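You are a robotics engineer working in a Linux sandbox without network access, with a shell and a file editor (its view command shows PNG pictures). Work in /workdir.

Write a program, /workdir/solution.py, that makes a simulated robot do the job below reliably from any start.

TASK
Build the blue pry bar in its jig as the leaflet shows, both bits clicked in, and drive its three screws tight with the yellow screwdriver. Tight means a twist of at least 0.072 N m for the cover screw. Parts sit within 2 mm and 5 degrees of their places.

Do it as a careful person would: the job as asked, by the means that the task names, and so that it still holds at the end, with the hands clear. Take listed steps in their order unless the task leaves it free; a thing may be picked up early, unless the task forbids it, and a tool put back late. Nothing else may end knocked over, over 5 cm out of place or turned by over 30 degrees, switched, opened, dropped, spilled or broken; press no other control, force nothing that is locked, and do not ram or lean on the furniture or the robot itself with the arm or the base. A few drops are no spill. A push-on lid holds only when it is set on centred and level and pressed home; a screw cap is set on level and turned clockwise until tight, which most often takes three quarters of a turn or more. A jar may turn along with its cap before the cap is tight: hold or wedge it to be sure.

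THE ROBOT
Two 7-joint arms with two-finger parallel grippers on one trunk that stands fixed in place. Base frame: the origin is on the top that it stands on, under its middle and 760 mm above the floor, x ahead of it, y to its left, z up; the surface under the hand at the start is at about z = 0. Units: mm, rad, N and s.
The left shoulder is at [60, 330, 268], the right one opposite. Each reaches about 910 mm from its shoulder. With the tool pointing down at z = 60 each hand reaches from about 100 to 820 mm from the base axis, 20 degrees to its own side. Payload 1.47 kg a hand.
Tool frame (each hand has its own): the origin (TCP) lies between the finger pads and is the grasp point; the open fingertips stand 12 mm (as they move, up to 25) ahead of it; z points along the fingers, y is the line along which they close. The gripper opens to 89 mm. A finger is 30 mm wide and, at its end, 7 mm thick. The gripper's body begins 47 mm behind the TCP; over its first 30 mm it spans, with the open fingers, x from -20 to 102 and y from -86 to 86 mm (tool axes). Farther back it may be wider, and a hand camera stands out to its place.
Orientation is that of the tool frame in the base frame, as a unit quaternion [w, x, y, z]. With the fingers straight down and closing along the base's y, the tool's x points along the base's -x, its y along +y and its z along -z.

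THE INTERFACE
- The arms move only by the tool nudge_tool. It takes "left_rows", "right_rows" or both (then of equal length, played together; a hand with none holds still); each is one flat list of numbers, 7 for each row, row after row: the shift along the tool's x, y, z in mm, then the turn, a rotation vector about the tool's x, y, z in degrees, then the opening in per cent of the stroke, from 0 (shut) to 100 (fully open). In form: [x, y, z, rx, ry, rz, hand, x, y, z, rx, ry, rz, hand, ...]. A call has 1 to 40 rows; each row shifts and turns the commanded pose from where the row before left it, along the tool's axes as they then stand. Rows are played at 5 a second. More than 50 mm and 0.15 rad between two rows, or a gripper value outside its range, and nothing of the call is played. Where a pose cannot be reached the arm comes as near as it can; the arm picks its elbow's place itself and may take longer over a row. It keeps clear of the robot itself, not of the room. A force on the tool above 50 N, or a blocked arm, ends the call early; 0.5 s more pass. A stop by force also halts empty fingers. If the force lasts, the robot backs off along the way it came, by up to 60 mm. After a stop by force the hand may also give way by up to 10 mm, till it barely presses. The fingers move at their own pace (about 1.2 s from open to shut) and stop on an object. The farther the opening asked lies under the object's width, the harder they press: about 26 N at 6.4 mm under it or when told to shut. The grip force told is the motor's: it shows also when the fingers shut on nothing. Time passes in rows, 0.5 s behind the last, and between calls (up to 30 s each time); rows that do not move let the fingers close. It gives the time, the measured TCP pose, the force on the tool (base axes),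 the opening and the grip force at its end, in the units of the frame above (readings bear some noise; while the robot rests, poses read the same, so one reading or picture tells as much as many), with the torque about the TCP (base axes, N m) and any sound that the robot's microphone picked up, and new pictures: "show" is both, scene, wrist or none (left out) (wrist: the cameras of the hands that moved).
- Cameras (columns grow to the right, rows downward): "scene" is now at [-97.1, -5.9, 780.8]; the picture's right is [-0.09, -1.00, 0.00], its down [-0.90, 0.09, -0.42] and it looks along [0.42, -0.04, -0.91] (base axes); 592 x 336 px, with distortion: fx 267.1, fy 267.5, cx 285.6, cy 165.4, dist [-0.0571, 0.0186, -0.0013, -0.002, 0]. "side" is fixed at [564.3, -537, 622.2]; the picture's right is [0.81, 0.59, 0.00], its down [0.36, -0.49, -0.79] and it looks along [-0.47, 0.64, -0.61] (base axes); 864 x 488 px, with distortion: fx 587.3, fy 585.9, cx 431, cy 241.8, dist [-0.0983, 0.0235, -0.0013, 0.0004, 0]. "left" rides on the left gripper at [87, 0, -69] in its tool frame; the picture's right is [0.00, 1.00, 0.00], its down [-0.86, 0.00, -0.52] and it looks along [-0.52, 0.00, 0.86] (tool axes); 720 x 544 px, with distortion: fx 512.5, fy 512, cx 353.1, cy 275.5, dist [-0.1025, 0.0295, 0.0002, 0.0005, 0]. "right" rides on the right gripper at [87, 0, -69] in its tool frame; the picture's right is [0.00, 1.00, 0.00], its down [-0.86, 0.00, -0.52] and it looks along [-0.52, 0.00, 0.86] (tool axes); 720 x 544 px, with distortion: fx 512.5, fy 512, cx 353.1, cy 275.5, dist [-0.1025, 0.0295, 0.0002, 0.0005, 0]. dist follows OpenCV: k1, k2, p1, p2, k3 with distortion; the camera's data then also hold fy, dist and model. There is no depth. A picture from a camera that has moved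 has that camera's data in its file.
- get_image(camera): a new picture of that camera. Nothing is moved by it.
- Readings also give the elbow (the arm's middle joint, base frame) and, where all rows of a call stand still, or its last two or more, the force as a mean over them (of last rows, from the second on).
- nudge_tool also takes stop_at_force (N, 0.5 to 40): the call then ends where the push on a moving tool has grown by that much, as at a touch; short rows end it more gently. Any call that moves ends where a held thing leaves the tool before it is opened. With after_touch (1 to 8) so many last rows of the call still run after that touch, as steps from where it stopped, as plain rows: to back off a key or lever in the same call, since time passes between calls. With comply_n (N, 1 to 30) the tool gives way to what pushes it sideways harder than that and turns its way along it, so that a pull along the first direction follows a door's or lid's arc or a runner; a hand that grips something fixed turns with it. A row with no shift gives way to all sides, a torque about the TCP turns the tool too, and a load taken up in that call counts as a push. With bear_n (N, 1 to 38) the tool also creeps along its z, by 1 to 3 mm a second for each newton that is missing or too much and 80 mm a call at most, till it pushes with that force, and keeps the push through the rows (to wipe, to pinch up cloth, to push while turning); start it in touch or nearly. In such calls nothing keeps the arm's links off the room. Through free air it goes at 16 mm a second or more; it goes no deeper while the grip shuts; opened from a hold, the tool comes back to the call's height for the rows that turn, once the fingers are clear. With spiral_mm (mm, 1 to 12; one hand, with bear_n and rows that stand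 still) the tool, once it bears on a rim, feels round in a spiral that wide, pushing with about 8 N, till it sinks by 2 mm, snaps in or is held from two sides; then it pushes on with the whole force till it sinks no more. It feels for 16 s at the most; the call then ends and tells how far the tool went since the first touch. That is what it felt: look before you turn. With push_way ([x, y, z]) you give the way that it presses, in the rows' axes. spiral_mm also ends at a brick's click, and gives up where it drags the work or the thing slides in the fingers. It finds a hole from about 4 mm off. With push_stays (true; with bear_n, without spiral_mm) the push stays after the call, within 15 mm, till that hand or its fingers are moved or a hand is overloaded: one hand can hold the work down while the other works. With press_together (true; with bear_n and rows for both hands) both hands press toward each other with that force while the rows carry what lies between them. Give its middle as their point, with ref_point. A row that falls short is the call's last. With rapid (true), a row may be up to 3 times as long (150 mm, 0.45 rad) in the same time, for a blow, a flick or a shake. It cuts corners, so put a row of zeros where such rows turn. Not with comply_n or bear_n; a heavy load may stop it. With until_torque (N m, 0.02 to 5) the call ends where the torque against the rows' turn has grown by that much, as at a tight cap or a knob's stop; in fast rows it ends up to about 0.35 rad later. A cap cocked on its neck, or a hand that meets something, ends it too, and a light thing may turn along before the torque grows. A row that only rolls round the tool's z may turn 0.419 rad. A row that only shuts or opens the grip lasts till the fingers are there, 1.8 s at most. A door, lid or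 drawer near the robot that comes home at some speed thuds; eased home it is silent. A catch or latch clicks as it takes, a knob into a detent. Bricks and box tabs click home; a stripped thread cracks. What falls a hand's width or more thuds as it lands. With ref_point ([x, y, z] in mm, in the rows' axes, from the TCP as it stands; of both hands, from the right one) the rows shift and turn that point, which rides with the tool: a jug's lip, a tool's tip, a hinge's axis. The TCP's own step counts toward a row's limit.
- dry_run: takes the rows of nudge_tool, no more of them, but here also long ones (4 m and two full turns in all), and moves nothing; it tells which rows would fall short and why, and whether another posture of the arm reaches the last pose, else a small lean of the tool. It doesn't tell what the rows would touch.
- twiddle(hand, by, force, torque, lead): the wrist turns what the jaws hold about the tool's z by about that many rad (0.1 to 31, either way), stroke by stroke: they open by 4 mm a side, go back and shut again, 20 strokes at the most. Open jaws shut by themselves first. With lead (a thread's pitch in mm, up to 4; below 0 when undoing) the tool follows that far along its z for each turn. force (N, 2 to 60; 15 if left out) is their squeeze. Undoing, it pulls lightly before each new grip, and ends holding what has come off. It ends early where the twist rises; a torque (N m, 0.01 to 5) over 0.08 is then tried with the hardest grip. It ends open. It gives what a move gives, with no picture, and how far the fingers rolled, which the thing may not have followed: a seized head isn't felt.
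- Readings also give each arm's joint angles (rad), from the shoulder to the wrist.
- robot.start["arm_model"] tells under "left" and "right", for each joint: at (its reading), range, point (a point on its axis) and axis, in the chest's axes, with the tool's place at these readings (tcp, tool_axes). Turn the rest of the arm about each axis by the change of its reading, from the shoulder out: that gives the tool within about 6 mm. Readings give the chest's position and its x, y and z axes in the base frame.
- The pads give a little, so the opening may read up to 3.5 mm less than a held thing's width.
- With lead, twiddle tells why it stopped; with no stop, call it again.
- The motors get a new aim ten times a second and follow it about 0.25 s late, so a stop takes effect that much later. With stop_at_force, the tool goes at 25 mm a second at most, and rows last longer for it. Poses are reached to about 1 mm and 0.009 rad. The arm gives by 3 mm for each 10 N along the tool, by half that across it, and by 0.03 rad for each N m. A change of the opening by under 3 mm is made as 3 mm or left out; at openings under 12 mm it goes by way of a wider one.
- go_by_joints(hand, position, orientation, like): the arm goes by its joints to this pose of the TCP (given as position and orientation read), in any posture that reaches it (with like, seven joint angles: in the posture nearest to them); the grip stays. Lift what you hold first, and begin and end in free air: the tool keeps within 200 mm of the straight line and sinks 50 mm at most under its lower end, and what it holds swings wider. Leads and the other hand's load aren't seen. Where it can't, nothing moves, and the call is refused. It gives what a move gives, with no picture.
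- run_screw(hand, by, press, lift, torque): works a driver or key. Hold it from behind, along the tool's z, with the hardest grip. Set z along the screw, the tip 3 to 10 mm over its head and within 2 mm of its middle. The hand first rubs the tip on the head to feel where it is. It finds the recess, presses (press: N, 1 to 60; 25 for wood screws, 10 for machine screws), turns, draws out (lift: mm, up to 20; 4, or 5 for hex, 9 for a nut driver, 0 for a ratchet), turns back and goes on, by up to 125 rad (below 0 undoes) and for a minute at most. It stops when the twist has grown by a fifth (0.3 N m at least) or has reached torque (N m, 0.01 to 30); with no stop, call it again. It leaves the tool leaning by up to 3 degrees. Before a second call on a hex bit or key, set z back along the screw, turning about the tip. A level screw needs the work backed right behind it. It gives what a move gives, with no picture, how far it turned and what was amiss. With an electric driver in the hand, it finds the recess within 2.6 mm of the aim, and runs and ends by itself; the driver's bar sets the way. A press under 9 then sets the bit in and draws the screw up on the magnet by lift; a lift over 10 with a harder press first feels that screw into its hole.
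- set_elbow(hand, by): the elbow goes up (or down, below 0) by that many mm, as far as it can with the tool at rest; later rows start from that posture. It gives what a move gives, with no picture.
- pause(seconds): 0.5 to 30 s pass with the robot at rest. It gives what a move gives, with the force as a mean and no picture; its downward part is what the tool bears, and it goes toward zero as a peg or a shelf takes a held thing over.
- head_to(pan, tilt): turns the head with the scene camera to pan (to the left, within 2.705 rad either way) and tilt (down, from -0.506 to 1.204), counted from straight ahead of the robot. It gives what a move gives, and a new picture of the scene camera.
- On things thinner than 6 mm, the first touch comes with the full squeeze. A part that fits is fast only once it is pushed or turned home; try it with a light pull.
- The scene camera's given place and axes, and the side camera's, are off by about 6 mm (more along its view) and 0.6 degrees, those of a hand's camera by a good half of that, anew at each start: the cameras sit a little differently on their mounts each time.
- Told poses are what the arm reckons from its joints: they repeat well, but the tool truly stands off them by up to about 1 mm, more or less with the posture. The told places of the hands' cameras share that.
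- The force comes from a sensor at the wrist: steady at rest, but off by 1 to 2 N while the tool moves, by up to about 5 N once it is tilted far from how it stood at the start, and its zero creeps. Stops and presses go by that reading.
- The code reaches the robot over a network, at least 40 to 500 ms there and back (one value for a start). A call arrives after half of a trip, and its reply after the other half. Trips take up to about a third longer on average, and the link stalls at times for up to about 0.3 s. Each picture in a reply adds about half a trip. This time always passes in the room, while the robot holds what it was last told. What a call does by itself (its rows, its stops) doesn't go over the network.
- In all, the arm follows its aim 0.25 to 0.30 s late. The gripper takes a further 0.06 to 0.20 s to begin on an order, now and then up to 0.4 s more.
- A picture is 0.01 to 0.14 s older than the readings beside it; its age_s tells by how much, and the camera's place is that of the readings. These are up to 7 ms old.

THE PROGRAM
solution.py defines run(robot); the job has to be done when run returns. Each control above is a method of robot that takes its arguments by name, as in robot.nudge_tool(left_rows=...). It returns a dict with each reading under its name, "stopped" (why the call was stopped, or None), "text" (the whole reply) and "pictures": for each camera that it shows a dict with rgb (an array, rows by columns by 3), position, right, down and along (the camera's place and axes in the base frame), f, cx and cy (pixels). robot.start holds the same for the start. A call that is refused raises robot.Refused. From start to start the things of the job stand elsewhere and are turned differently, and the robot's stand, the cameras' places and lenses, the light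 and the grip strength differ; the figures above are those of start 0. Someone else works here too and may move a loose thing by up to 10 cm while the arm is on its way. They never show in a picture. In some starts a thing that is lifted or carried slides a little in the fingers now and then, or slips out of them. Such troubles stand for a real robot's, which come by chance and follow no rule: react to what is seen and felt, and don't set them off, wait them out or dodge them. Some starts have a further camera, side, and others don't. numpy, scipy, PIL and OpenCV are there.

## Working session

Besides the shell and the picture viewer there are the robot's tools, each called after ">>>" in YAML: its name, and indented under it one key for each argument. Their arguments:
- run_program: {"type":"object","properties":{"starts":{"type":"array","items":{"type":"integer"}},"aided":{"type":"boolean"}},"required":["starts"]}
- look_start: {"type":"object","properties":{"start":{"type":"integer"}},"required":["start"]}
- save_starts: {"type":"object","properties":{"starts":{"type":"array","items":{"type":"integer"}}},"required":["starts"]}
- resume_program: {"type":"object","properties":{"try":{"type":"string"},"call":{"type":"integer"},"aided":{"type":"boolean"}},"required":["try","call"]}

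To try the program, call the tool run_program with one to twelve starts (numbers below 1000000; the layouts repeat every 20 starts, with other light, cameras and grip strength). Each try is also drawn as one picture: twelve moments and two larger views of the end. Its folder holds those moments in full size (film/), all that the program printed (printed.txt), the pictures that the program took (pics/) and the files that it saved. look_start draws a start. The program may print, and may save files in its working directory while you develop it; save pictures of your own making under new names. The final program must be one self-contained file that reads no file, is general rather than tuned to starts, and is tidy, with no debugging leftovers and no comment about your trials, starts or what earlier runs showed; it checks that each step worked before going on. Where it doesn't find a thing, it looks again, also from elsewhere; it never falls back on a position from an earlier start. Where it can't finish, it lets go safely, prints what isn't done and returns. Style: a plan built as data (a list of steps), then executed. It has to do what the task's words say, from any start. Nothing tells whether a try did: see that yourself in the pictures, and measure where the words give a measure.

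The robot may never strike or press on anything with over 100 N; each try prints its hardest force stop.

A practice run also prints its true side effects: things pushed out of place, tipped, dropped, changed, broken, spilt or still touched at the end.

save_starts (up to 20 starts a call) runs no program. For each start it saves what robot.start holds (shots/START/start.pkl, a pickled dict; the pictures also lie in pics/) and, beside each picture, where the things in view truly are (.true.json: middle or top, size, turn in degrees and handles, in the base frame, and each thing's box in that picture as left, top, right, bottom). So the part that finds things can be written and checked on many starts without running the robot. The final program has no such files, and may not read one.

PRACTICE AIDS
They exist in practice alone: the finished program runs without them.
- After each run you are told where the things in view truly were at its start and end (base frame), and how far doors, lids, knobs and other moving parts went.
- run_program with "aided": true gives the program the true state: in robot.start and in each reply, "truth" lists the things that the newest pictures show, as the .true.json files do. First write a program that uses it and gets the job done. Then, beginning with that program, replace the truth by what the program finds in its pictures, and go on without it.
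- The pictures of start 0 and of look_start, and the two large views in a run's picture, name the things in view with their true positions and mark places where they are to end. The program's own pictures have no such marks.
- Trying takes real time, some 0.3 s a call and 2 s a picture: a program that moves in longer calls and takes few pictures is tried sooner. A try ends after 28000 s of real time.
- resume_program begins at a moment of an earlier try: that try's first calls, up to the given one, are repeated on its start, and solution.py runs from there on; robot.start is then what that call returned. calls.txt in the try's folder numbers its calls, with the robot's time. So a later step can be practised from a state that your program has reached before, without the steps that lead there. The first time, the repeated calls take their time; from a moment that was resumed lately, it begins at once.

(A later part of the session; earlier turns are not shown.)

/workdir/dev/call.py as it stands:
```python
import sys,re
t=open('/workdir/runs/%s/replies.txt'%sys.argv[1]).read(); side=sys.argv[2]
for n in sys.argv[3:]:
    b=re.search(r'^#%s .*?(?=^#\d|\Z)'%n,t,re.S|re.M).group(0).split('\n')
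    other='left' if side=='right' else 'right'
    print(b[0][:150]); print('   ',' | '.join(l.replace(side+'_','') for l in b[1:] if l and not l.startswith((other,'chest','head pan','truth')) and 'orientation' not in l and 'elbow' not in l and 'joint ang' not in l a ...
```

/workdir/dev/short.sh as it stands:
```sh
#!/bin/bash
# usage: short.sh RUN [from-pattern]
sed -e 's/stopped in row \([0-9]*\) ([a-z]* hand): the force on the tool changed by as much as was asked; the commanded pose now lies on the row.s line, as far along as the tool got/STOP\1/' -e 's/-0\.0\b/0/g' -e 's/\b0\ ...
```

View /tmp/a.png

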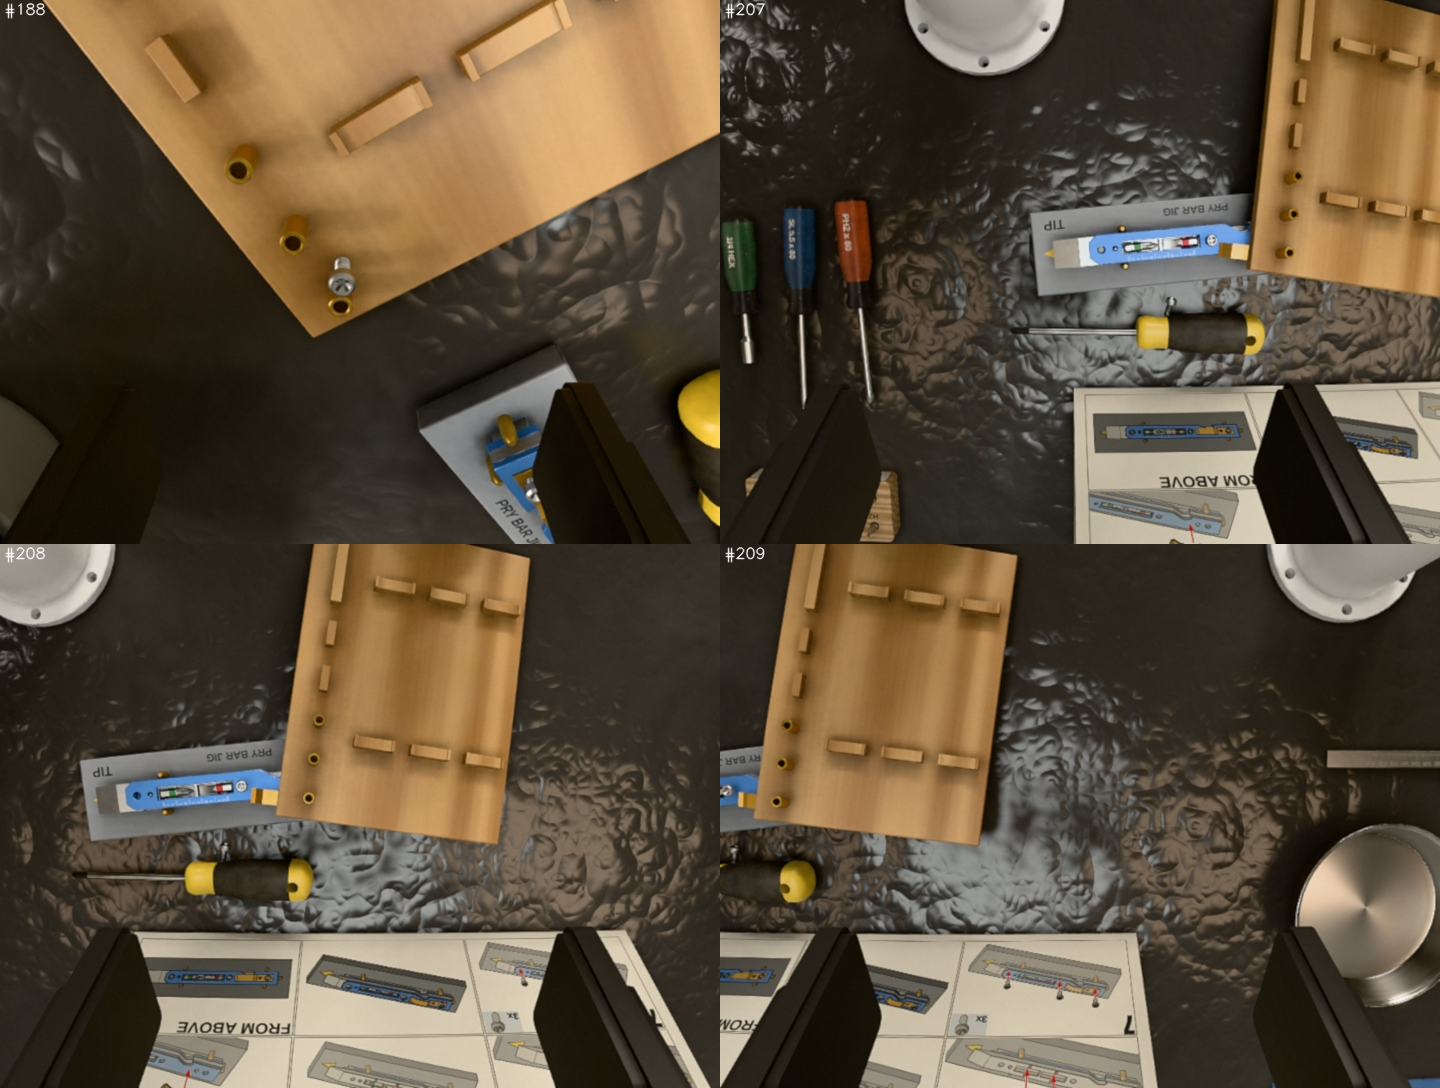

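```bash
cd /workdir; dev/short.sh 037_start402 '== step 7' 150 | sed -n '1,48p'; echo ....; dev/short.sh 037_start402 '== step 17' 170
```

```text
#82 == step 7 ('red bit',) cpu 18
#82 red bit survey 1.24 [203.2 112.5 17.9|0 0.1 -93.0] 0.45 [286.0 -487.1 6.0|0 0.1 5.0] 0.34 [247.9 -493.4 6.1|0 0 -173.9] 0.29 [203.5 112.0 33.9|0 0
#82   hand left -93.00 54.13
#83   first 0.72 [205.6 108.3 21.3|-0.1 0 -92.2] 0.30 [204.9 110.7 17.6|-0.1 0.2 89.7]
#84   second 0.85 [205.3 108.5 20.2|-0.1 0 -92.0]
#84   rests [205.3 109.1 19.2|0 0 -92.0]
#87   gripped 0.49 7.30 [-0.1, -0.3, -0.1] [205.2 112.2 40.9|-180.0 0 -92.1]
#90   held 1.00 [-0.8 0 0|0 0 0] 7.30
#90   jig 0.81 [228.4 -230.6 -0.1|0.1 -0.1 -90.6]
#91   hover off [-0.1 -0.2 -0.2|-0.1 0.1 0.2]
#92   short -0.20 [-0.1, -0.2, 0.2] None [0.4 0.4 -0.1|-0.1 0.1 0.2]
#96   jig 0.90 [228.2 -231.0 0.2|0 -0.2 -90.6]
#96   placed 0.75 1.00 [0.6 0.2 0.8|-0.1 -0.1 0] [1.3 0.1 0.8|-0.1 -0.1 0.2]
#96 == step 8 ('red bit',) cpu 25
#97   jig 0.86 [228.1 -231.0 0.1|0 -0.1 -90.5]
#97   offset 0.53
#101   press [-0.4, 0.9, 1.5] [0.9 -0.6 4.4|0.1 -0.2 0] STOP15 False
#102   press [-3.9, 13.2, 22.1] [1.4 -0.8 4.8|0.1 -0.2 0] None False
#106   regrip 5.60 [0.2 0.2 0.4|0.2 -0.1 0]
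#107   shifted -1.20 5.60 [-1.3, -0.2, 0]
#113   press [-0.2, 0.5, 1.2] [0.5 0 4.5|0.1 0.1 0] STOP14 False
#114   press [-2.8, 9.1, 20.7] [1.4 -0.2 4.9|0.2 0.4 0] None False
#115 TROUBLE the red bit does not click in
#122 jig 1.26 [226.1 -230.1 0.2|-0.9 0.1 -90.6] 0.93 [226.1 -230.1 0.2|-0.9 0.1 -90.6]
#123   jig 0.76 [227.9 -230.8 -0.1|-0.1 -0.1 -90.6]
#123   offset 2.88
#126   regrip 5.60 [-0.2 -0.7 0|-0.1 0 0.2]
#129   shifted -2.88 5.60 [-3.0, 0, 0.5]
#132   jig 0.71 [228.1 -230.0 0.1|0 0 -90.3]
#132   offset 1.50
#135   regrip 5.60 [0.2 0 0.3|0 0 0]
#137   shifted -1.50 5.60 [-1.3, 0.1, 0.7]
#140   jig 0.75 [228.4 -229.5 0.1|0 -0.1 -90.4]
#140   offset 0.24
#144 HEARD heard: snap
#144   press [-2.1, 3.4, 11.8] [1.4 -0.2 6.1|-0.2 0 0.1] None True
#145 == step 9 ('green bit',) cpu 29
#145 green bit survey 1.25 [201.7 79.1 5.6|0 0.1 87.4] 1.16 [201.7 79.6 6.1|0 0 -89.8]
#145   hand left -92.64 38.50
#146   first 0.63 [204.3 77.5 18.6|0 -0.1 87.3] 0.24 [207.2 66.8 33.6|0.1 0 -98.2]
#147   second 0.73 [204.1 77.9 19.0|0.1 -0.1 87.7]
#147   rests [204.1 77.8 19.2|0.1 -0.1 87.8]
#150   gripped 0.55 7.30 [0.1, -0.7, 0.2] [204.2 75.1 41.0|-180.0 -0.2 -92.4]
#153   held 0.61 [0.3 0 0|0 0 0] 7.30
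#153   jig 0.59 [228.2 -229.6 0|-0.1 -0.1 -90.4]
#154   hover off [-0.3 -0.6 0.2|-0.1 0.2 -0.3]
#155   short 0.45 [0, -0.6, 0.2] None [-0.2 -0.3 -0.7|-0.1 -0.1 0]
#159   jig 0.70 [228.2 -229.3 -0.2|-0.1 -0.1 -90.4]
....
#290 == step 17 ('rear screw',) cpu 93
#290 screwdriver survey 0.93 [323.4 -163.0 10.7|-0.1 -0.1 -102.8] 0.47 [292.7 -263.4 9.8|0 -0.4 70.2] 0.29 [219.8 -163.7 15.8|0 -0.2 -3.3] 0.25 [402.6 -134.0 15.5|0 0 -16
#291   first 0.76 [322.8 -166.7 16.3|-0.1 0.4 -102.6]
#292   second 0.45 [323.3 -165.8 15.8|-0.1 1.7 -102.4]
#296   gripped 0.65 29.00 [-0.6, -0.4, 0.5] [305.6 -247.5 30.6|-180.0 0 -102.6]
#297 meeting left 56.31 [274.4 24.2 176.9|179.9 44.2 79.8]
#302   driver 0.50 [0.2 0.5 0.2|0 0 -0.3]
#305   taken 33.60 [0.7, 0.5, 0.9]
#313   tip 0.89 [-4.0, 0.2, 173.9] [-0.6, 0.2, 173.9]
#313   jig 0.75 [230.8 -229.8 -0.9|0 0.1 -90.5]
#314   jig 0.78 [230.3 -229.3 -0.9|0 0.1 -90.4]
#317   touched -0.75 [-0.3, 0.8, 1.2] [-4.6, 0, 174.7]
#319   turned 11.97 None [221.8, -155.6, 44.5] 3.87 33.20
#322   tip 0.84 [-10.3, -0.4, 174.6] [-4.2, 0.2, 174.6]
#322   jig 0.74 [230.4 -229.6 -0.8|0 0.1 -90.4]
#323   tip 0.84 [-10.0, -0.4, 174.6] [-10.3, -0.4, 174.6]
#323   jig 0.77 [230.5 -229.9 -1.0|0 0.1 -90.3]
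#324   jig 0.80 [230.4 -229.2 -1.3|0.1 0.1 -90.4]
#326   touched 0.30 [0.4, 0.3, 0.7] [-10.4, -0.2, 174.4]
#329   turned 13.65 the twist has grown [231.6, -147.9, 37.0] 4.56 32.90
#332   tip 0.76 [-12.4, -0.5, 174.3] [-9.9, -0.4, 174.3]
#332   jig 0.73 [230.7 -229.9 -0.5|0.1 0.1 -90.6]
#333   jig 0.80 [229.9 -229.4 -0.8|0.1 0.1 -90.6]
#335   touched 0.65 [0.1, 0.5, 0.7] [-12.3, -0.3, 173.7]
#338   turned 0.00 the twist has grown [228.1, -148.9, 37.3] 4.68 32.90
#340 == step 18 ('middle screw',) cpu 97
#341   tip 0.89 [-13.0, -0.3, 173.7] [-12.1, -0.5, 173.7]
#341   jig 0.76 [230.6 -229.0 -0.7|0 0.1 -90.8]
#342   jig 0.76 [230.3 -229.3 -0.3|0 0.1 -90.7]
#344   touched 1.32 [-0.1, 0.9, 0.5] [-13.0, -0.3, 172.4]
#346   turned 10.19 None [224.4, -210.1, 43.7] 5.66 31.50
#349   tip 0.89 [-10.3, 0, 172.5] [-12.5, -0.4, 172.5]
#349   jig 0.71 [230.5 -229.3 -0.6|0.1 0.1 -90.5]
#350   jig 0.77 [230.2 -229.6 -1.1|0.1 0.1 -90.5]
#352   touched 6.85 [-0.2, 0.7, 1.0] [-8.3, -0.2, 165.9]
#354   turned 0.00 the bit has found no recess [223.9, -199.2, 40.3] 5.43 31.50
#357   tip 0.80 [-10.3, 0, 166.2] [-7.8, -0.1, 166.2]
#357   jig 0.73 [230.1 -229.9 -0.3|0.1 0.1 -90.6]
#358   jig 0.75 [230.3 -229.6 -0.2|0.1 0.1 -90.6]
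#360   touched 2.63 [-0.4, 0.7, 0.5] [-9.3, 0.3, 163.6]
#363   turned 6.28 the twist has grown [214.4, -202.1, 37.1] 6.21 31.50
#366   tip 0.80 [-10.8, -0.5, 163.7] [-9.2, -0.1, 163.7]
#366   jig 0.75 [230.4 -229.7 -0.7|0.1 0.1 -90.5]
#367   jig 0.78 [230.3 -229.6 -0.5|0.1 0.1 -90.6]
#369   touched -0.18 [-0.1, 0.8, 0.7] [-11.0, 0.2, 164.1]
#371   turned 11.13 the twist has grown [229.0, -205.2, 33.9] 4.64 31.50
#374   tip 0.87 [-10.1, 0.1, 163.9] [-10.9, -0.5, 163.9]
#374   jig 0.73 [230.3 -229.4 -0.3|0.1 0 -90.6]
#375   jig 0.75 [230.0 -229.3 -0.4|0.1 0.1 -90.6]
#377   touched 4.92 [0.1, 0.6, 1.2] [-8.9, 0.3, 159.2]
#379   turned 0.07 the twist has grown [231.4, -204.4, 38.5] 3.90 31.50
#381 == step 19 ('front screw',) cpu 102
#382   tip 0.87 [-8.5, 0.1, 159.4] [-8.2, 0.1, 159.4]
#382   jig 0.72 [230.3 -230.0 -0.4|0 0.1 -90.8]
#383   jig 0.71 [230.0 -230.1 -0.6|0.1 0 -90.6]
#385   touched -1.10 [-0.4, 0.4, 0.8] [-9.0, 0, 160.6]
#388   turned 9.88 None [226.2, -288.4, 43.1] 3.37 31.10
#391   tip 0.76 [-3.6, 0.5, 160.4] [-8.9, 0.1, 160.4]
#391   jig 0.68 [230.5 -229.3 -0.6|0 0.1 -90.9]
#392   tip 0.80 [-3.5, 0.5, 160.4] [-3.6, 0.5, 160.4]
#392   jig 0.70 [230.3 -229.3 -0.9|0 0.1 -90.8]
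#393   jig 0.69 [230.2 -230.6 -0.6|0 0 -90.8]
#395   touched 4.75 [0.1, 1.1, 0.6] [-2.2, 0.9, 156.0]
#397   turned 10.61 it turns freely and follows no thread [232.1, -278.8, 42.1] 2.58 31.10
#400   tip 0.89 [4.6, 0.2, 156.0] [-1.8, 0.4, 156.0]
#400   jig 0.66 [229.9 -229.8 -0.4|0 0.1 -90.9]
#401   tip 0.89 [4.7, 0, 156.0] [4.6, 0.2, 156.0]
#401   jig 0.70 [230.2 -229.7 -0.8|0 0.1 -90.8]
#402   jig 0.66 [230.4 -230.3 -0.7|0 0 -90.9]
#404   touched -0.86 [-0.5, 0.5, 0.8] [4.8, 0.1, 156.6]
#406   turned 0.89 the bit has left its recess [228.0, -288.9, 37.5] 2.66 31.10
#409   tip 0.89 [7.3, 0.2, 156.8] [4.4, 0.1, 156.8]
#409   jig 0.72 [230.5 -229.9 -1.0|0 0.1 -90.7]
#410   jig 0.70 [230.0 -230.7 -0.2|0 0 -90.8]
#412   touched 0.61 [-0.1, 1.0, 1.2] [7.1, 0.7, 156.1]
#415   turned 0.73 the bit has left its recess [228.4, -289.2, 38.2] 2.87 31.10
#418   tip 0.87 [7.3, 0, 156.2] [7.5, 0.2, 156.2]
#418   jig 0.73 [230.1 -229.8 -0.5|0 0.1 -90.8]
#419   jig 0.67 [230.1 -230.3 -0.5|0 0 -90.7]
#421   touched -0.38 [-0.1, 1.2, 0.7] [6.8, -0.2, 156.5]
#423   turned 0.56 the bit has left its recess [227.9, -289.3, 37.5] 2.81 31.10
#426   tip 0.87 [7.0, -0.1, 156.6] [7.1, 0, 156.6]
#426   jig 0.72 [230.6 -229.8 -0.6|0 0.1 -90.8]
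#427   jig 0.68 [230.1 -230.5 -0.1|0 0 -90.7]
#429   touched 0.93 [-0.2, 1.0, 0.5] [7.1, 0.2, 156.0]
#432   turned 0.61 the bit has left its recess [229.3, -288.6, 38.3] 3.41 31.10
#435   tip 0.89 [7.9, 0, 155.7] [7.3, -0.1, 155.7]
#435   jig 0.73 [230.5 -230.0 -0.6|0 0.1 -90.7]
#436   jig 0.69 [230.6 -230.6 -0.4|0 0 -90.6]
#438   touched -0.63 [-0.3, 1.2, 0.6] [7.8, 0.5, 156.2]
#441   turned 0.54 the bit has found no recess [228.5, -265.7, 34.2] 3.08 31.10
#444   tip 0.84 [6.9, -0.5, 156.3] [7.7, 0, 156.3]
#444   jig 0.70 [231.1 -229.8 -0.7|-0.1 0.1 -90.5]
#445   jig 0.68 [230.8 -230.6 -0.4|-0.1 0 -90.6]
#447   touched 0.49 [0.1, 1.2, 0.6] [6.9, -0.2, 156.0]
#450   turned 0.73 the bit has left its recess [228.2, -289.2, 37.9] 3.39 31.10
#453   tip 0.89 [8.0, 0, 155.8] [7.1, -0.5, 155.8]
#453   jig 0.69 [230.6 -229.7 -0.5|0 0.1 -90.7]
#454   jig 0.68 [230.4 -230.5 -0.3|0 0 -90.5]
#456   touched -0.21 [-0.4, 1.4, 0.6] [7.7, 0.3, 156.0]
#458   turned 0.54 the bit has left its recess [229.2, -288.7, 37.5] 3.01 31.10
#460 TROUBLE the front screw does not come tight
#466 jig 0.87 [225.3 -227.4 -0.5|-1.4 0.2 -90.9] 0.81 [225.2 -227.4 -0.6|-1.5 0.2 -90.9]
#467 HEARD heard: thud
#467 TROUBLE the right hand stopped short: stopped in row 6 (right hand): the held thing left the tool; the commanded pose is now the measured one
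#474 jig 1.10 [226.2 -228.8 -3.9|-0.9 -0.2 -90.8] 0.83 [226.2 -228.8 -3.8|-0.8 -0.2 -90.8]
#474 screwdriver survey 0.96 [391.5 29.7 22.3|0 0.6 154.3] 0.27 [396.1 61.1 12.0|0 0.1 175.6] 0.19 [303.2 68.9 22.9|0 0 -28.8]
#480   first 0.40 [391.3 25.0 23.7|0 -0.2 153.0]
#481   second 0.34 [391.9 25.1 23.7|0 0.9 153.3]
#485   gripped 3.42 30.10 [-0.5, -0.2, 0.4] [317.4 62.3 41.1|180.0 0.1 153.4]
#486 meeting left 54.55 [274.3 24.9 177.7|-179.9 44.6 80.2]
#492   driver 0.46 [-0.9 -0.6 0|0 0.2 0.2]
#495   taken 33.90 [-0.9, 0.6, 0.6]
#503   tip 0.42 [-9.0, 1.2, 174.1] [-0.1, 0.4, 174.1]
#503   jig 0.71 [230.9 -229.2 -0.7|0 0.1 -90.6]
#504   tip 0.64 [-9.2, 1.4, 174.1] [-9.0, 1.2, 174.1]
#504   jig 0.71 [230.8 -229.3 -0.4|0 0.1 -90.5]
#505   jig 0.70 [230.6 -230.4 -0.3|0 0 -90.6]
#507   touched 0.04 [-0.1, 1.2, 0.7] [-9.6, 1.8, 173.9]
#509   turned 0.00 the bit has found no recess [227.6, -282.9, 41.1] 4.55 33.60
#512   tip 0.67 [-12.5, 0.6, 174.1] [-9.2, 1.4, 174.1]
#512   jig 0.67 [230.7 -229.7 -0.6|0 0.1 -90.8]
#513   jig 0.70 [230.8 -230.5 -0.5|0 0 -90.8]
#515   touched -0.37 [-0.3, 1.5, 0.5] [-13.5, 1.0, 173.9]
#518   turned 6.16 the bit has left its recess [222.9, -295.5, 35.5] 4.54 33.60
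#521   tip 0.67 [-21.6, 0.6, 174.4] [-12.6, 0.6, 174.4]
#521   jig 0.67 [230.8 -229.7 -0.2|0 0.1 -90.4]
#522   tip 0.62 [-21.5, 2.1, 174.4] [-21.6, 0.6, 174.4]
#522   jig 0.65 [230.9 -229.7 -0.6|0 0.1 -90.7]
#523   jig 0.66 [230.3 -230.6 -0.7|0 0 -90.7]
#525   touched 2.01 [0.1, 1.1, 0.2] [-21.3, 1.6, 172.7]
#527   turned 0.00 the bit has found no recess [229.2, -283.3, 40.3] 8.04 33.60
#529 meeting right 46.23 [269.7 -23.1 205.5|180.0 -48.4 90.1]
#534   driver 0.72 [-2.0 0 0.3|0 -0.6 0.7]
#537   taken 30.10 [0, -0.5, 0]
#544 meeting left 55.11 [274.1 23.4 175.7|180.0 44.9 80.0]
#549   driver 0.45 [0 -0.1 0|0 0 0.2]
#552   taken 33.60 [0.4, 0.5, 0.7]
#560   tip 0.58 [-12.1, -0.8, 174.2] [0.5, -0.1, 174.2]
#560   jig 0.69 [230.5 -229.5 -0.5|0 0.1 -90.8]
#561   tip 0.84 [-10.3, -0.8, 174.2] [-12.1, -0.8, 174.2]
#561   jig 0.63 [231.0 -229.4 -0.7|0 0.1 -90.7]
#562   jig 0.72 [230.6 -230.6 -0.5|0 0 -90.8]
#565   touched -0.75 [0.3, 0.9, 0.5] [-10.9, -0.8, 174.7]
#569   turned 0.07 the twist has grown [231.7, -290.7, 37.9] 4.93 33.60
#572   tip 0.76 [-13.6, -0.7, 174.9] [-10.6, -0.8, 174.9]
#572   jig 0.66 [230.5 -229.6 -0.6|0 0.1 -90.9]
#573   jig 0.71 [230.3 -230.8 -1.0|0 0 -90.7]
#575   touched 0.14 [-0.3, 1.2, 0.2] [-14.2, -0.2, 174.9]
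#577   turned 0.07 the twist has grown [231.2, -289.9, 37.3] 4.77 33.20
#579 == step 20 slide_jig_back cpu 125
#587 slide left [-6.7 0 28.5|180.0 -20.0 0] 62.79
#588   jig 0.66 [227.8 -230.7 -0.4|0 0 -91.1]
#593   slid 36.17 [-1.8, -1.1, -0.1] 66.10 STOP6
#597   jig 0.66 [223.9 -233.0 -0.5|0 0 -91.2]
#597 TROUBLE the jig met something
#604 jig 1.18 [221.7 -232.0 0.1|-0.9 0.2 -91.1] 0.80 [221.7 -232.0 0|-1.0 0.1 -91.1]
#604 slide left [-6.7 0 28.5|180.0 -20.0 0] 53.67
#605   jig 0.66 [224.2 -232.7 0.1|0 0 -91.2]
#610   slid 14.46 [0.1, -3.7, -0.2] 66.10 STOP13
#614   jig 0.64 [208.3 -246.4 0.7|0 0 -91.5]
#614 == step 21 return_driver cpu 137
#618 meeting right 48.81 [266.0 -23.6 205.5|-180.0 -47.2 80.0]
#623   driver 0.61 [-1.5 0.2 -0.2|0 -0.5 -0.1]
#626   taken 28.70 [-2.2, -0.1, 0.1]
#642 screwdriver survey 1.21 [323.2 -168.7 11.5|-0.1 0.7 -103.3] 0.51 [297.2 -268.6 8.9|0 0.2 73.2]
#642   home [3.0 0.5 -4.2|0 -0.9 -0.9]
#642 == step 22 clear_hands cpu 139
```

```bash
cd /workdir; dev/short.sh 037_start415 '== step 17' 170 | sed -n '1,/== step 18/p' | grep -v '   jig'
```

```text
#201 == step 17 ('rear screw',) cpu 54
#201 screwdriver survey 1.10 [276.2 -114.6 9.8|-0.1 0.6 -100.5] 0.43 [259.4 -215.5 16.2|0 -0.5 82.8] 0.26 [357.3 -149.4 8.4|0 0 167.3] 0.22 [172.8 -195.8 4.8|0 0 85.1]
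#202   first 0.62 [277.1 -113.8 17.7|0 0.5 -100.0]
#203   second 0.68 [277.3 -113.3 17.9|0 2.7 -100.4]
#207   gripped 1.08 29.30 [-0.6, 0.4, 0.1] [261.9 -196.2 33.2|179.7 0.2 -100.6]
#208 meeting left 57.11 [274.5 24.9 177.3|179.9 43.7 79.8]
#213   driver 0.60 [0.9 0.9 0.1|0 -0.1 -0.6]
#216   taken 33.10 [0.4, -0.1, 1.4]
#224   tip 0.89 [-3.0, -1.7, 174.3] [0.4, -0.4, 174.3]
#229   touched 0.21 [0, 0.4, 1.3] [-2.5, -2.1, 174.1]
#232   turned 6.32 None [176.5, -84.5, 45.3] 4.35 33.10
#235   tip 0.89 [-13.4, -2.4, 174.1] [-2.9, -1.7, 174.1]
#236   tip 0.89 [-13.5, -2.4, 174.1] [-13.4, -2.4, 174.1]
#239   touched 1.22 [0.7, 1.3, 0.6] [-13.6, -2.5, 173.1]
#242   turned 0.89 the bit has found no recess [193.2, -77.1, 42.8] 4.45 33.10
#245   tip 0.89 [-11.9, -1.6, 172.9] [-13.0, -2.4, 172.9]
#248   touched -0.09 [0.4, 0.4, 0.8] [-12.4, -1.8, 173.1]
#250   turned 15.31 it turns freely and follows no thread [191.7, -76.6, 41.2] 5.28 33.10
#253   tip 0.89 [-13.2, -0.9, 173.0] [-11.9, -1.6, 173.0]
#259   touched -2.82 [0.4, 0.5, 0.8] [-14.5, -1.0, 175.8]
#262   turned 12.15 it turns freely and follows no thread [191.5, -77.2, 39.0] 4.88 32.70
#265   tip 0.89 [-16.4, -0.7, 175.6] [-14.3, -0.9, 175.6]
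#268   touched 1.93 [0.4, 0.7, 0.8] [-15.1, -0.9, 173.9]
#272   turned 12.29 None [185.7, -71.3, 39.8] 5.70 32.70
#275   tip 0.89 [-17.3, -0.7, 173.9] [-15.7, -0.7, 173.9]
#278   touched 0.52 [1.0, 0, 1.0] [-16.7, -1.6, 173.5]
#281   turned 6.35 the bit has left its recess [194.8, -82.1, 34.8] 6.03 32.30
#284   tip 0.89 [-17.2, 1.9, 173.4] [-17.1, -0.7, 173.4]
#287   touched 0.05 [-0.1, 0.4, 0.7] [-16.3, 1.5, 173.4]
#289   turned 11.08 the twist has grown [185.6, -79.3, 36.6] 5.96 31.90
#292   tip 0.89 [-18.9, 0.1, 173.3] [-17.2, 1.9, 173.3]
#295   touched 2.11 [0.2, 0.2, 0.8] [-17.8, -0.3, 171.5]
#297   turned 8.06 None [188.2, -72.0, 41.8] 6.02 31.90
#299 meeting right 47.25 [266.0 -22.4 204.8|180.0 -48.0 80.0]
#304   driver 0.75 [0.2 -0.1 -0.5|0 -0.3 -0.4]
#307   taken 28.50 [-2.9, 0.2, 0.6]
#314 meeting left 54.82 [273.8 23.5 176.3|-179.6 45.0 80.6]
#319   driver 0.60 [-0.4 0.2 -0.3|0 0.9 0.3]
#322   taken 31.90 [-0.5, -0.8, 1.9]
#330   tip 0.89 [0.3, -1.2, 174.1] [-0.5, 0, 174.1]
#333   touched -0.67 [-0.5, 0.6, 1.0] [0.1, -1.5, 174.9]
#335   turned 2.32 the bit has left its recess [191.7, -81.6, 36.3] 2.62 31.90
#337 TROUBLE the rear screw does not come tight
#343 jig 1.18 [186.7 -156.0 0.9|-0.1 0.4 -89.5] 0.81 [186.8 -155.9 1.1|-0.1 0.4 -89.5]
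#344   tip 0.89 [-0.7, -2.7, 174.8] [0.1, -1.2, 174.8]
#350   touched -0.08 [-0.2, 0.3, 1.0] [-0.6, -2.7, 175.0]
#352   turned 2.18 the bit has left its recess [194.2, -84.4, 36.3] 3.79 31.90
#355   tip 0.89 [-0.8, -2.6, 174.8] [-0.7, -2.7, 174.8]
#361   touched 0.07 [-0.3, 0.7, 1.3] [-1.4, -2.8, 174.9]
#363   turned 2.23 the bit has left its recess [194.1, -82.6, 36.1] 2.94 31.90
#366   tip 0.89 [-0.9, -2.8, 174.8] [-0.8, -2.6, 174.8]
#369   touched -0.05 [-0.3, 0.4, 0.8] [-0.4, -2.6, 174.8]
#372   turned 2.44 the bit has left its recess [194.0, -85.4, 36.2] 3.33 31.90
#375   tip 0.89 [-0.8, -2.6, 174.8] [-0.9, -2.8, 174.8]
#378   touched 0.06 [-0.4, 0.7, 1.0] [-0.5, -3.3, 175.0]
#381   turned 1.13 the twist has grown [188.4, -76.7, 38.2] 1.95 31.90
#384   tip 0.89 [-1.7, -2.3, 174.8] [-0.8, -2.6, 174.8]
#387   touched -0.02 [-0.5, 0.7, 1.1] [-1.8, -2.6, 175.0]
#389   turned 0.05 the twist has grown [188.0, -77.0, 38.2] 1.63 31.90
#391 == step 18 ('middle screw',) cpu 73
```

```bash
cd /workdir; ls runs/037_start402 | grep -v '^v[0-9]\|^state'
```

```text
calls.txt
dbg.txt
film
film.png
pics
printed.txt
replies.txt
solution.py
```

```bash
cd /workdir; for d in runs/03[0-7]_*; do if grep -q turned $d/dbg.txt 2>/dev/null; then echo -n "$(basename $d): "; awk '/== step/{if($4>=17&&$4<=19||$5~/screw/)printf " |"} / turned /{r=$0; k="N"; if(r~/twist has grown/)k="T"; else if(r~/left its/)k="L"; else if(r~/no recess/)k="R"; else if(r~/freely/)k="F"; else if(r!~/None/)k="?"; if ($2=="turned") printf " %s%.0f", k, $3} /meeting right/{printf " h"}' $d/dbg.txt | sed 's/\( |\)\+/ |/g'; echo; fi; done; python3 dev/call.py 037_start402 right 415 423 441; python3 dev/call.py 037_start415 right 250 352 381
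```

```text
037_start402:  | N12 T14 T0 | N10 R0 T6 T11 T0 | N10 F11 L1 L1 L1 L1 R1 L1 L1 R0 L6 R0 h T0 T0 h
037_start404:  | h N16 R0 T2 T0 | N16 T8 T0 | N16 T9 T0 h
037_start412:  | h N11 T14 T0 | N15 T9 T0 | N11 N1 N12 h T0 T0 h
037_start415:  | N6 R1 F15 F12 N12 L6 T11 N8 h L2 L2 L2 L2 T1 T0 | N12 T13 T0 | R1 N13 T10 T0 h
037_start419:  | N7 T17 T0 | N17 T8 T0 | N18 T8 T0 h
#415 run_screw {'hand': 'right', 'by': 60, 'press': 10, 'lift': 4, 'torque': 0.12}
    time_s: 1471.6 | position: [217.0, -282.3, 194.0] | wrist_force: [-0.1, 0.9, 1.2] | wrist_torque: [-0.08, -0.03, -0.01] | finger_gap: 31.1 | grip_force: 23.2 | turned: 0.733 | stopped: the bit has left its recess
#423 run_screw {'hand': 'right', 'by': 60, 'press': 10, 'lift': 4, 'torque': 0.12}
    time_s: 1505.8 | position: [221.9, -277.8, 193.7] | wrist_force: [0.1, 0.9, 0.8] | wrist_torque: [-0.12, -0.05, -0.02] | finger_gap: 31.1 | grip_force: 22.9 | turned: 0.559 | stopped: the bit has left its recess
#441 run_screw {'hand': 'right', 'by': 60, 'press': 10, 'lift': 4, 'torque': 0.12}
    time_s: 1581.9 | position: [214.2, -268.0, 190.0] | wrist_force: [-0.5, 1.4, 0.7] | wrist_torque: [0.01, -0.08, -0.01] | finger_gap: 31.1 | grip_force: 22.4 | turned: 0.541 | stopped: the bit has found no recess
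#250 run_screw {'hand': 'right', 'by': 60, 'press': 10, 'lift': 4, 'torque': 0.12}
    time_s: 758.3 | position: [192.4, -71.6, 214.6] | wrist_force: [0.4, 0.5, -0.4] | wrist_torque: [-0.07, 0.02, -0.02] | finger_gap: 33.1 | grip_force: 24.7 | turned: 15.307 | stopped: it turns freely and follows no thread
#352 run_screw {'hand': 'right', 'by': 60, 'press': 10, 'lift': 4, 'torque': 0.12}
    time_s: 1247.0 | position: [189.6, -73.7, 210.8] | wrist_force: [-0.3, 0.5, 1.5] | wrist_torque: [-0.12, -0.15, -0.03] | finger_gap: 31.9 | grip_force: 25.1 | turned: 2.182 | stopped: the bit has left its recess
#381 run_screw {'hand': 'right', 'by': 60, 'press': 10, 'lift': 4, 'torque': 0.12}
    time_s: 1341.3 | position: [183.8, -76.4, 212.9] | wrist_force: [-0.3, 1.0, 1.0] | wrist_torque: [-0.08, -0.12, -0.03] | finger_gap: 31.9 | grip_force: 24.5 | turned: 1.134 | stopped: the twist has grown
```

```bash
cd /workdir; cat dev/t_seated.py dev/edit.py; cat dev/m_find.py
```

```text
exec(open('/workdir/dev/tools.py').read())
import re
def load1(d,n):
    r=pickle.load(open(d+'/v%03d.pkl'%n,'rb')); c=list(r['pictures'])[0]; p=r['pictures'][c]; p=dict(p,rgb=cv2.imdecode(p['rgb'],1))
    w,x,y,z=r[c+'_orientation']; T=pose(r[c+'_position'],Rotation.from_quat([x,y,z,w]).as_matrix())
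    v=View(p,T,r[c+'_finger_gap'],r['mounts'][c],r['tints'][c]); v.reply=r; v.n=n; v.hand=c; return v
def jobof(v):
    j=Job.__new__(Job); vars(j).update(copy.deepcopy(v.reply['state']['job'])); return j
if __name__=='__main__' and len(sys.argv)>1:
  for d in sorted(glob.glob('/workdir/runs/%s_*'%sys.argv[1])):
    name=None
    for l in open(d+'/dbg.txt'):
        m=re.search(r"== step \d+ \('(.*)',\)",l)
        if m: name=m.group(1)
        if ' placed ' in l and name in PARTS and PARTS[name].width<10:
            n=int(l.split()[0][1:]); views=[load1(d,n-1),load1(d,n)]; j=jobof(views[1]); part=PARTS[name]
            try: j.see_jig(views,[(part.shape,j.seat(name))])
            except Trouble: continue
            rest=[(j.assembly(),j.jig)]
            sigma=(1.5,1.5,2,.01,.01,.01) if part.kind=='screw' else (1.5,1.5,2,1,1,2)
            T,share=max((refine(views,part.shape,raised(j.seat(name),dz),sigma,rest) for dz in (0,2,4)),key=lambda t:t[1])
            aw=[matches(v,part.shape,T,2,rest)[3] for v in views]; off=inv(j.seat(name))@T
            tn={'red bit':'red banded bit','green bit':'green banded bit'}.get(name,'cover screw')
            tr=[np.array(t['centre']) for t in views[1].reply.get('truth') or [] if t['name']==tn]
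            c=carry(j.seat(name),(0,0,8*(part.kind=='screw'))); e=min((t-c for t in tr),key=norm,default=np.full(3,99))
            print(d[-3:],n,name[:5],*['%d/%d'%((abs(a)<1).sum(),len(a)) for a in aw],'col %.2f %.2f'%tuple(colour_score(v,part.shape,T) for v in views),off[:3,3].round(1),'OK' if norm(e)<2.5 else 'no',e.round(0) if 2.5<norm(e)<30 else '')
def sub(f, a, b, many=False):
    f='/workdir/dev/'+f; s=open(f).read(); assert s.count(a)>=1, (f,a); assert many or s.count(a)==1,(f,a,s.count(a)); open(f,'w').write(s.replace(a,b))
def between(f, a, b, new):
    f='/workdir/dev/'+f; s=open(f).read(); i=s.index(a); j=s.index(b,i+1) if b else len(s); open(f,'w').write(s[:i]+new+s[j:])


# ---------------------------------------------------------------- finding things

def ramp(v, low, high):
    return ((v - low) / (high - low)).clip(0, 1)


def hues(rgb, tint):
    """Red over green, yellow over blue, and how much yellower than halfway from wood to brass the pixels are."""
    r, g, b = np.moveaxis(np.log(rgb + 4), -1, 0)
    rosy, warm = r - g - tint[0], (r + g) / 2 - b - tint[1]
    return rosy, warm, .36 * np.tanh(warm / .92) - rosy


def tint_of(views):
    """The camera's colour cast, from pictures of the dark bench with the wooden board on it."""
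    rgb = np.vstack([v.smooth[:340:3, ::3].reshape(-1, 3) for v in views])
    tint = np.median(hues(rgb, (.1, .2))[:2], 1)
    rosy, warm, brassy = hues(rgb, tint)
    wood = (warm > .4) & (abs(brassy + .05) < .13) & (rgb.max(1) > 100)
    if wood.sum() > 300:
        tint[0] -= np.median(brassy[wood]) + .05
    return tint


def colours(rgb, tint):
    """For each colour's name, how well these pixels show it (0 to 1)."""
    rosy, warm, brassy = hues(rgb, tint)
    lit = ramp(rgb.max(-1), 30, 55)
    return {'blue': lit * ramp(-warm, .15, .35) * ramp(-rosy, .08, .22),
            'red': lit * ramp(rosy - .5 * warm, .1, .25) * ramp(rosy, .1, .25),
            'green': lit * ramp(-rosy, .06, .16) * ramp(warm, -.2, -.05),
            'yellow': lit * ramp(warm, .35, .6) * ramp(brassy, .03, .08) * ramp(rosy, -.17, -.07),
            'gold': lit * ramp(warm, .15, .35) * ramp(brassy, -.035, .015) * ramp(rosy, -.15, -.05),
            'wood': lit * ramp(warm, .25, .45) * ramp(-brassy, -.04, 0) * ramp(brassy, -.25, -.17),
            'grey': ramp(rgb.max(-1), 50, 85) * ramp(-abs(warm), -.45, -.25) * ramp(-abs(rosy), -.25, -.15)}


def agreement(shares, names):
    """One score from the shares of each group of spots that show their colour."""
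    weights = np.array([.4 if name.startswith('not') else 1. for name in names])
    return np.exp(np.tensordot(weights / weights.sum(), np.log(.1 + .9 * np.array(shares)), 1))


def colour_score(view, shape, T, others=()):
    shares = []
    for name, spots in shape.spots:
        points = carry(T, spots)
        has = colours(pick(view.smooth, view.project(points)[None])[0], view.tint)[name.split()[-1]]
        shares.append(np.where(view.sees(points, others), 1 - has if name.startswith('not') else has, .5).mean())
    return float(agreement(shares, [name for name, _ in shape.spots]))


def plan_view(view, area, z, grain):
    """The picture as seen from straight above on the level z: places, pixels, and which of them are in view."""
    x0, x1, y0, y1 = area
    places = np.stack(np.broadcast_arrays(np.arange(x0, x1, grain)[:, None], np.arange(y0, y1, grain), z), -1)
    coarse = places[::4, ::4]
    seen = view.sees(coarse.reshape(-1, 3)).reshape(coarse.shape[:2]).repeat(4, 0).repeat(4, 1)
    return places, pick(view.smooth, view.project(places)), seen[:places.shape[0], :places.shape[1]]


def distinct(ranked, count, gap, twist=25):
    """The first so many of these (score, pose) that are not near a better one."""
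    kept = []
    for score, T in ranked:
        if all(norm((T - K)[:2, 3]) > gap or angle(T[:3, 0], K[:3, 0]) > twist for _, K in kept):
            kept.append((score, T))
            if len(kept) == count:
                break
    return kept


def by_colour(view, shape, area, level, count):
    """Level poses at which the shape's colours and outline match the picture best."""
    names, spots = zip(*shape.spots)
    reach = norm(np.vstack(spots)[:, :2]).max()
    grain, anchor = (1. if reach > 40 else .5), spots[0][len(spots[0]) // 2]
    places, rgb, seen = plan_view(view, area, level + anchor[2], grain)
    maps, rim = colours(rgb, view.tint), int(2.2 * reach / grain) + 20
    stride = 3 if names[0] == 'blue' else 2
    seeds = np.argwhere((maps[names[0]] * seen)[::stride, ::stride] > .4) * stride
    maps = {name: np.pad(np.where(seen, maps[name.split()[-1]], .5), rim, constant_values=.5) for name in set(names)}
    yaws = np.arange(0, 360, np.degrees(2.5 * grain / reach))

    def cells(seeds, points, yaw):
        return tuple((seeds[:, None] + rim + np.rint(((points - anchor) @ rot('z', yaw).T)[:, :2] / grain).astype(int)).T)
    scores = np.zeros((len(yaws), len(seeds)))
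    for i, yaw in enumerate(yaws):
        shares = [maps[name][cells(seeds, points, yaw)].mean(0) for name, points in shape.spots]
        scores[i] = agreement([1 - has if name.startswith('not') else has for name, has in zip(names, shares)], names)
    outline = shape.edges[(abs(shape.edges[:, 2] - anchor[2]) < 3) & (abs(shape.edges[:, 5]) < .3)]
    outline = outline[::1 + len(outline) // 80]
    edges = np.pad(np.where(seen, edge_maps(rgb, 2) / np.float32(255), .3), ((0, 0), (rim, rim), (rim, rim)), constant_values=.3)
    scores *= scores > .45
    for i, yaw in enumerate(yaws):
        likely = scores[i].nonzero()[0]
        ways = facing((outline[:, 3:6] @ rot('z', yaw).T)[:, :2] * (1, -1))
        scores[i, likely] *= .3 + edges[(ways[:, None], *cells(seeds[likely], outline[:, :3], yaw))].mean(0)
    best = zip(*np.unravel_index(np.argsort(-scores, None)[:1500], scores.shape))
    return distinct(((scores[i, j], flat(*places[tuple(seeds[j])], yaws[i]) @ pose(-anchor)) for i, j in best if scores[i, j]), count, 6)


def settle(view, shape, T, others=(), slack=4., depth=8.):
    """Fits the shape to the picture from a rough pose; gives a score and the pose."""
    centre = shape.corners.mean(0)
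    reach = norm(shape.corners - centre).max()
    sight = view.camera[:3, 3] - carry(T, centre)
    pixel = norm(sight) / view.focus[0]
    spread = int(np.clip(round(slack / pixel / 3), 1, 4))
    step = 1.3 * spread * pixel
    swing = np.degrees(step / reach)
    grid = offsets((slack, step), (slack, step), None, None, None, (min(3 * swing, 12), swing))
    stride = step * norm(sight) / reach
    tries = [view.search(shape, pose(unit(sight) * d) @ T, grid, spread, others)
             for d in (steps(depth, stride) if depth > stride / 2 else [0])]
    start = max(tries, key=lambda t: t[1])[0]
    T, share = refine([view], shape, start, (5, 5, 3, 1.5, 1.5, 5), others, (spread + 2, 3, 2, 2))
    return share * colour_score(view, shape, T, others), T


def adjusted(views, shape, T):
    """The level pose near T that these close pictures show, or T if they show too little of the shape."""
    start = views[-1].search(shape, T, offsets((4, .7), (4, .7), None, None, None, None), 2)[0]
    near, share = refine(views, shape, T, (2, 2, .5, .05, .05, .5), start=start)
    return near if share > .35 else T


def find_shape(view, shape, area, levels, others=()):
    """Poses that the shape may have in the picture, as (score, pose), the best first."""
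    rough = [T for z in levels for _, T in by_colour(view, shape, area, z, 5)]
    return distinct(sorted((settle(view, shape, T, others) for T in rough), key=lambda t: -t[0]), 4, 6)


def find_heads(view, area, levels):
    """Bright, grey discs of the size of a screw's head, as (score, pose) with the head at each of these levels."""
    eye, z = view.camera[:3, 3], np.median(levels)
    grain = max(.3, .6 * (eye[2] - z) / view.focus[0])
    places, rgb, seen = plan_view(view, area, z, grain)
    light = np.log(rgb[..., 2] + 15)
    grey = colours(rgb, view.tint)['grey'].astype(np.float32)
    inner, outer = (cv2.blur(light, (int(width / grain) | 1,) * 2) for width in (6, 13))
    seeds = np.argwhere(seen & (inner > outer + .02))
    if not len(seeds):
        return []

    def ring(image, radius):
        a = np.arange(16) * np.pi / 8
        return pick(image, seeds[:, None, ::-1] + radius / grain * np.c_[np.cos(a), np.sin(a)]).T
    rim, ground = np.maximum(ring(light, 3.1), ring(light, 3.7)), np.minimum(ring(light, 4.7), ring(light, 5.3))
    step = (rim - ground).mean(0)
    even = ramp(step / (rim.std(0) + .02), 1, 7) * ramp(step / (rim.std(0) + ground.std(0) + .03), .5, 3.5)
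    recess = ramp(rim.mean(0) - np.sort(ring(light, 1.9), 0)[:5].mean(0), -.12, .1)
    score = np.zeros_like(light)
    score[tuple(seeds.T)] = np.sqrt(even) * recess * ring(grey, 3.2).mean(0)
    peaks = np.argwhere((score == cv2.dilate(score, np.ones((11, 11), np.uint8))) & (score > .15))
    peaks = peaks[np.argsort(-score[tuple(peaks.T)])[:14]]
    return [(float(score[i, j]), pose(eye + (places[i, j] - eye) * (level - eye[2]) / (z - eye[2]) - 16 * UP))
            for i, j in peaks for level in levels]


def find_board(views, area):
    """The wooden board's score and pose, from where its colour ends."""
    plans = [plan_view(view, area, 8, 3.) for view in views]
    wood = np.max([colours(rgb, view.tint)['wood'] * seen for view, (_, rgb, seen) in zip(views, plans)], 0)
    grid, yaws = offsets((165, 3), (165, 3), None, None, None, None)[:, :3], range(0, 180, 3)
    outside = [(abs(grid @ rot('z', yaw))[:, :2] - (115, 85)).max(1).reshape(111, 111) for yaw in yaws]
    scores = np.array([cv2.filter2D(wood, -1, np.float32((d < 0) * (d > -15)) - .5 * ((d > 0) & (d < 15))) for d in outside])
    k, i, j = np.unravel_index(scores.argmax(), scores.shape)
    T = flat(*plans[0][0][i, j, :2], 0, yaws[k])
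    view = min(views, key=lambda view: norm(view.project(T[:3, 3]) - view.centre))
    return max((settle(view, SHAPES['board'], T @ flat(0, 0, 0, a), slack=6, depth=0) for a in (0, 180)), key=lambda f: f[0])


def bare_bench(views, area):
    """A function that gives how far a point lies from any broad patch that is brighter than the bench in all pictures."""
    plans = [plan_view(view, area, 8, 2.) for view in views]
    light = np.min([np.where(seen, rgb.max(2), 255) for _, rgb, seen in plans], 0)
    taken = cv2.morphologyEx(np.uint8(light > 1.8 * np.percentile(light, 30)), cv2.MORPH_OPEN, np.ones((5, 5), np.uint8))
    distance = 2 * cv2.distanceTransform(1 - taken, cv2.DIST_L2, 3)
    return lambda p: distance[tuple(np.clip((p[:2] - area[::2]) // 2, 0, np.array(taken.shape) - 1).astype(int))]


def find_leaflet(views):
    """The x at which the bright leaflet rises behind the work."""
    plans = [plan_view(view, (270, 460, -190, 30), 0, 2.) for view in views]
    light = np.min([np.where(seen, rgb.mean(2), 255) for _, rgb, seen in plans], 0)
    level = np.log(np.percentile(light, 10, axis=1) + 10)
    rise = level[4:] - level[:-4]
    return float(plans[0][0][3 + np.argmax(rise > .65 * rise.max()), 0, 0])


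def band_shift(view, colour, T):
    """How far along its axis a bit lies from T, by its coloured band; and how plainly that shows."""
    xs = steps(14, .1)
    points = carry(T, [[(x - 3.05, y, 3.2) for x in xs] for y in steps(1.4, .7)])
    r, g, b = np.log(pick(view.smooth, view.project(points)).mean(0) + 6).T
    hue = r - g if colour == 'red' else g - (r + b) / 2
    plain = np.convolve(hue, np.r_[[-1 / 50] * 25, [1 / 53] * 53, [-1 / 50] * 25], 'valid')
    return float(xs[51 + plain.argmax()]), float(plain.max())


def colour_middle(view, colour, T, reach, ys):
    """Where along the x of T the middle of a patch of this colour lies."""
    xs = steps(reach, .1)
    points = carry(T, [[(x, y, 0) for x in xs] for y in ys])
    has = colours(pick(view.smooth, view.project(points)), view.tint)[colour].sum(0)
    return float(has @ xs / (has.sum() + 1e-6))
```

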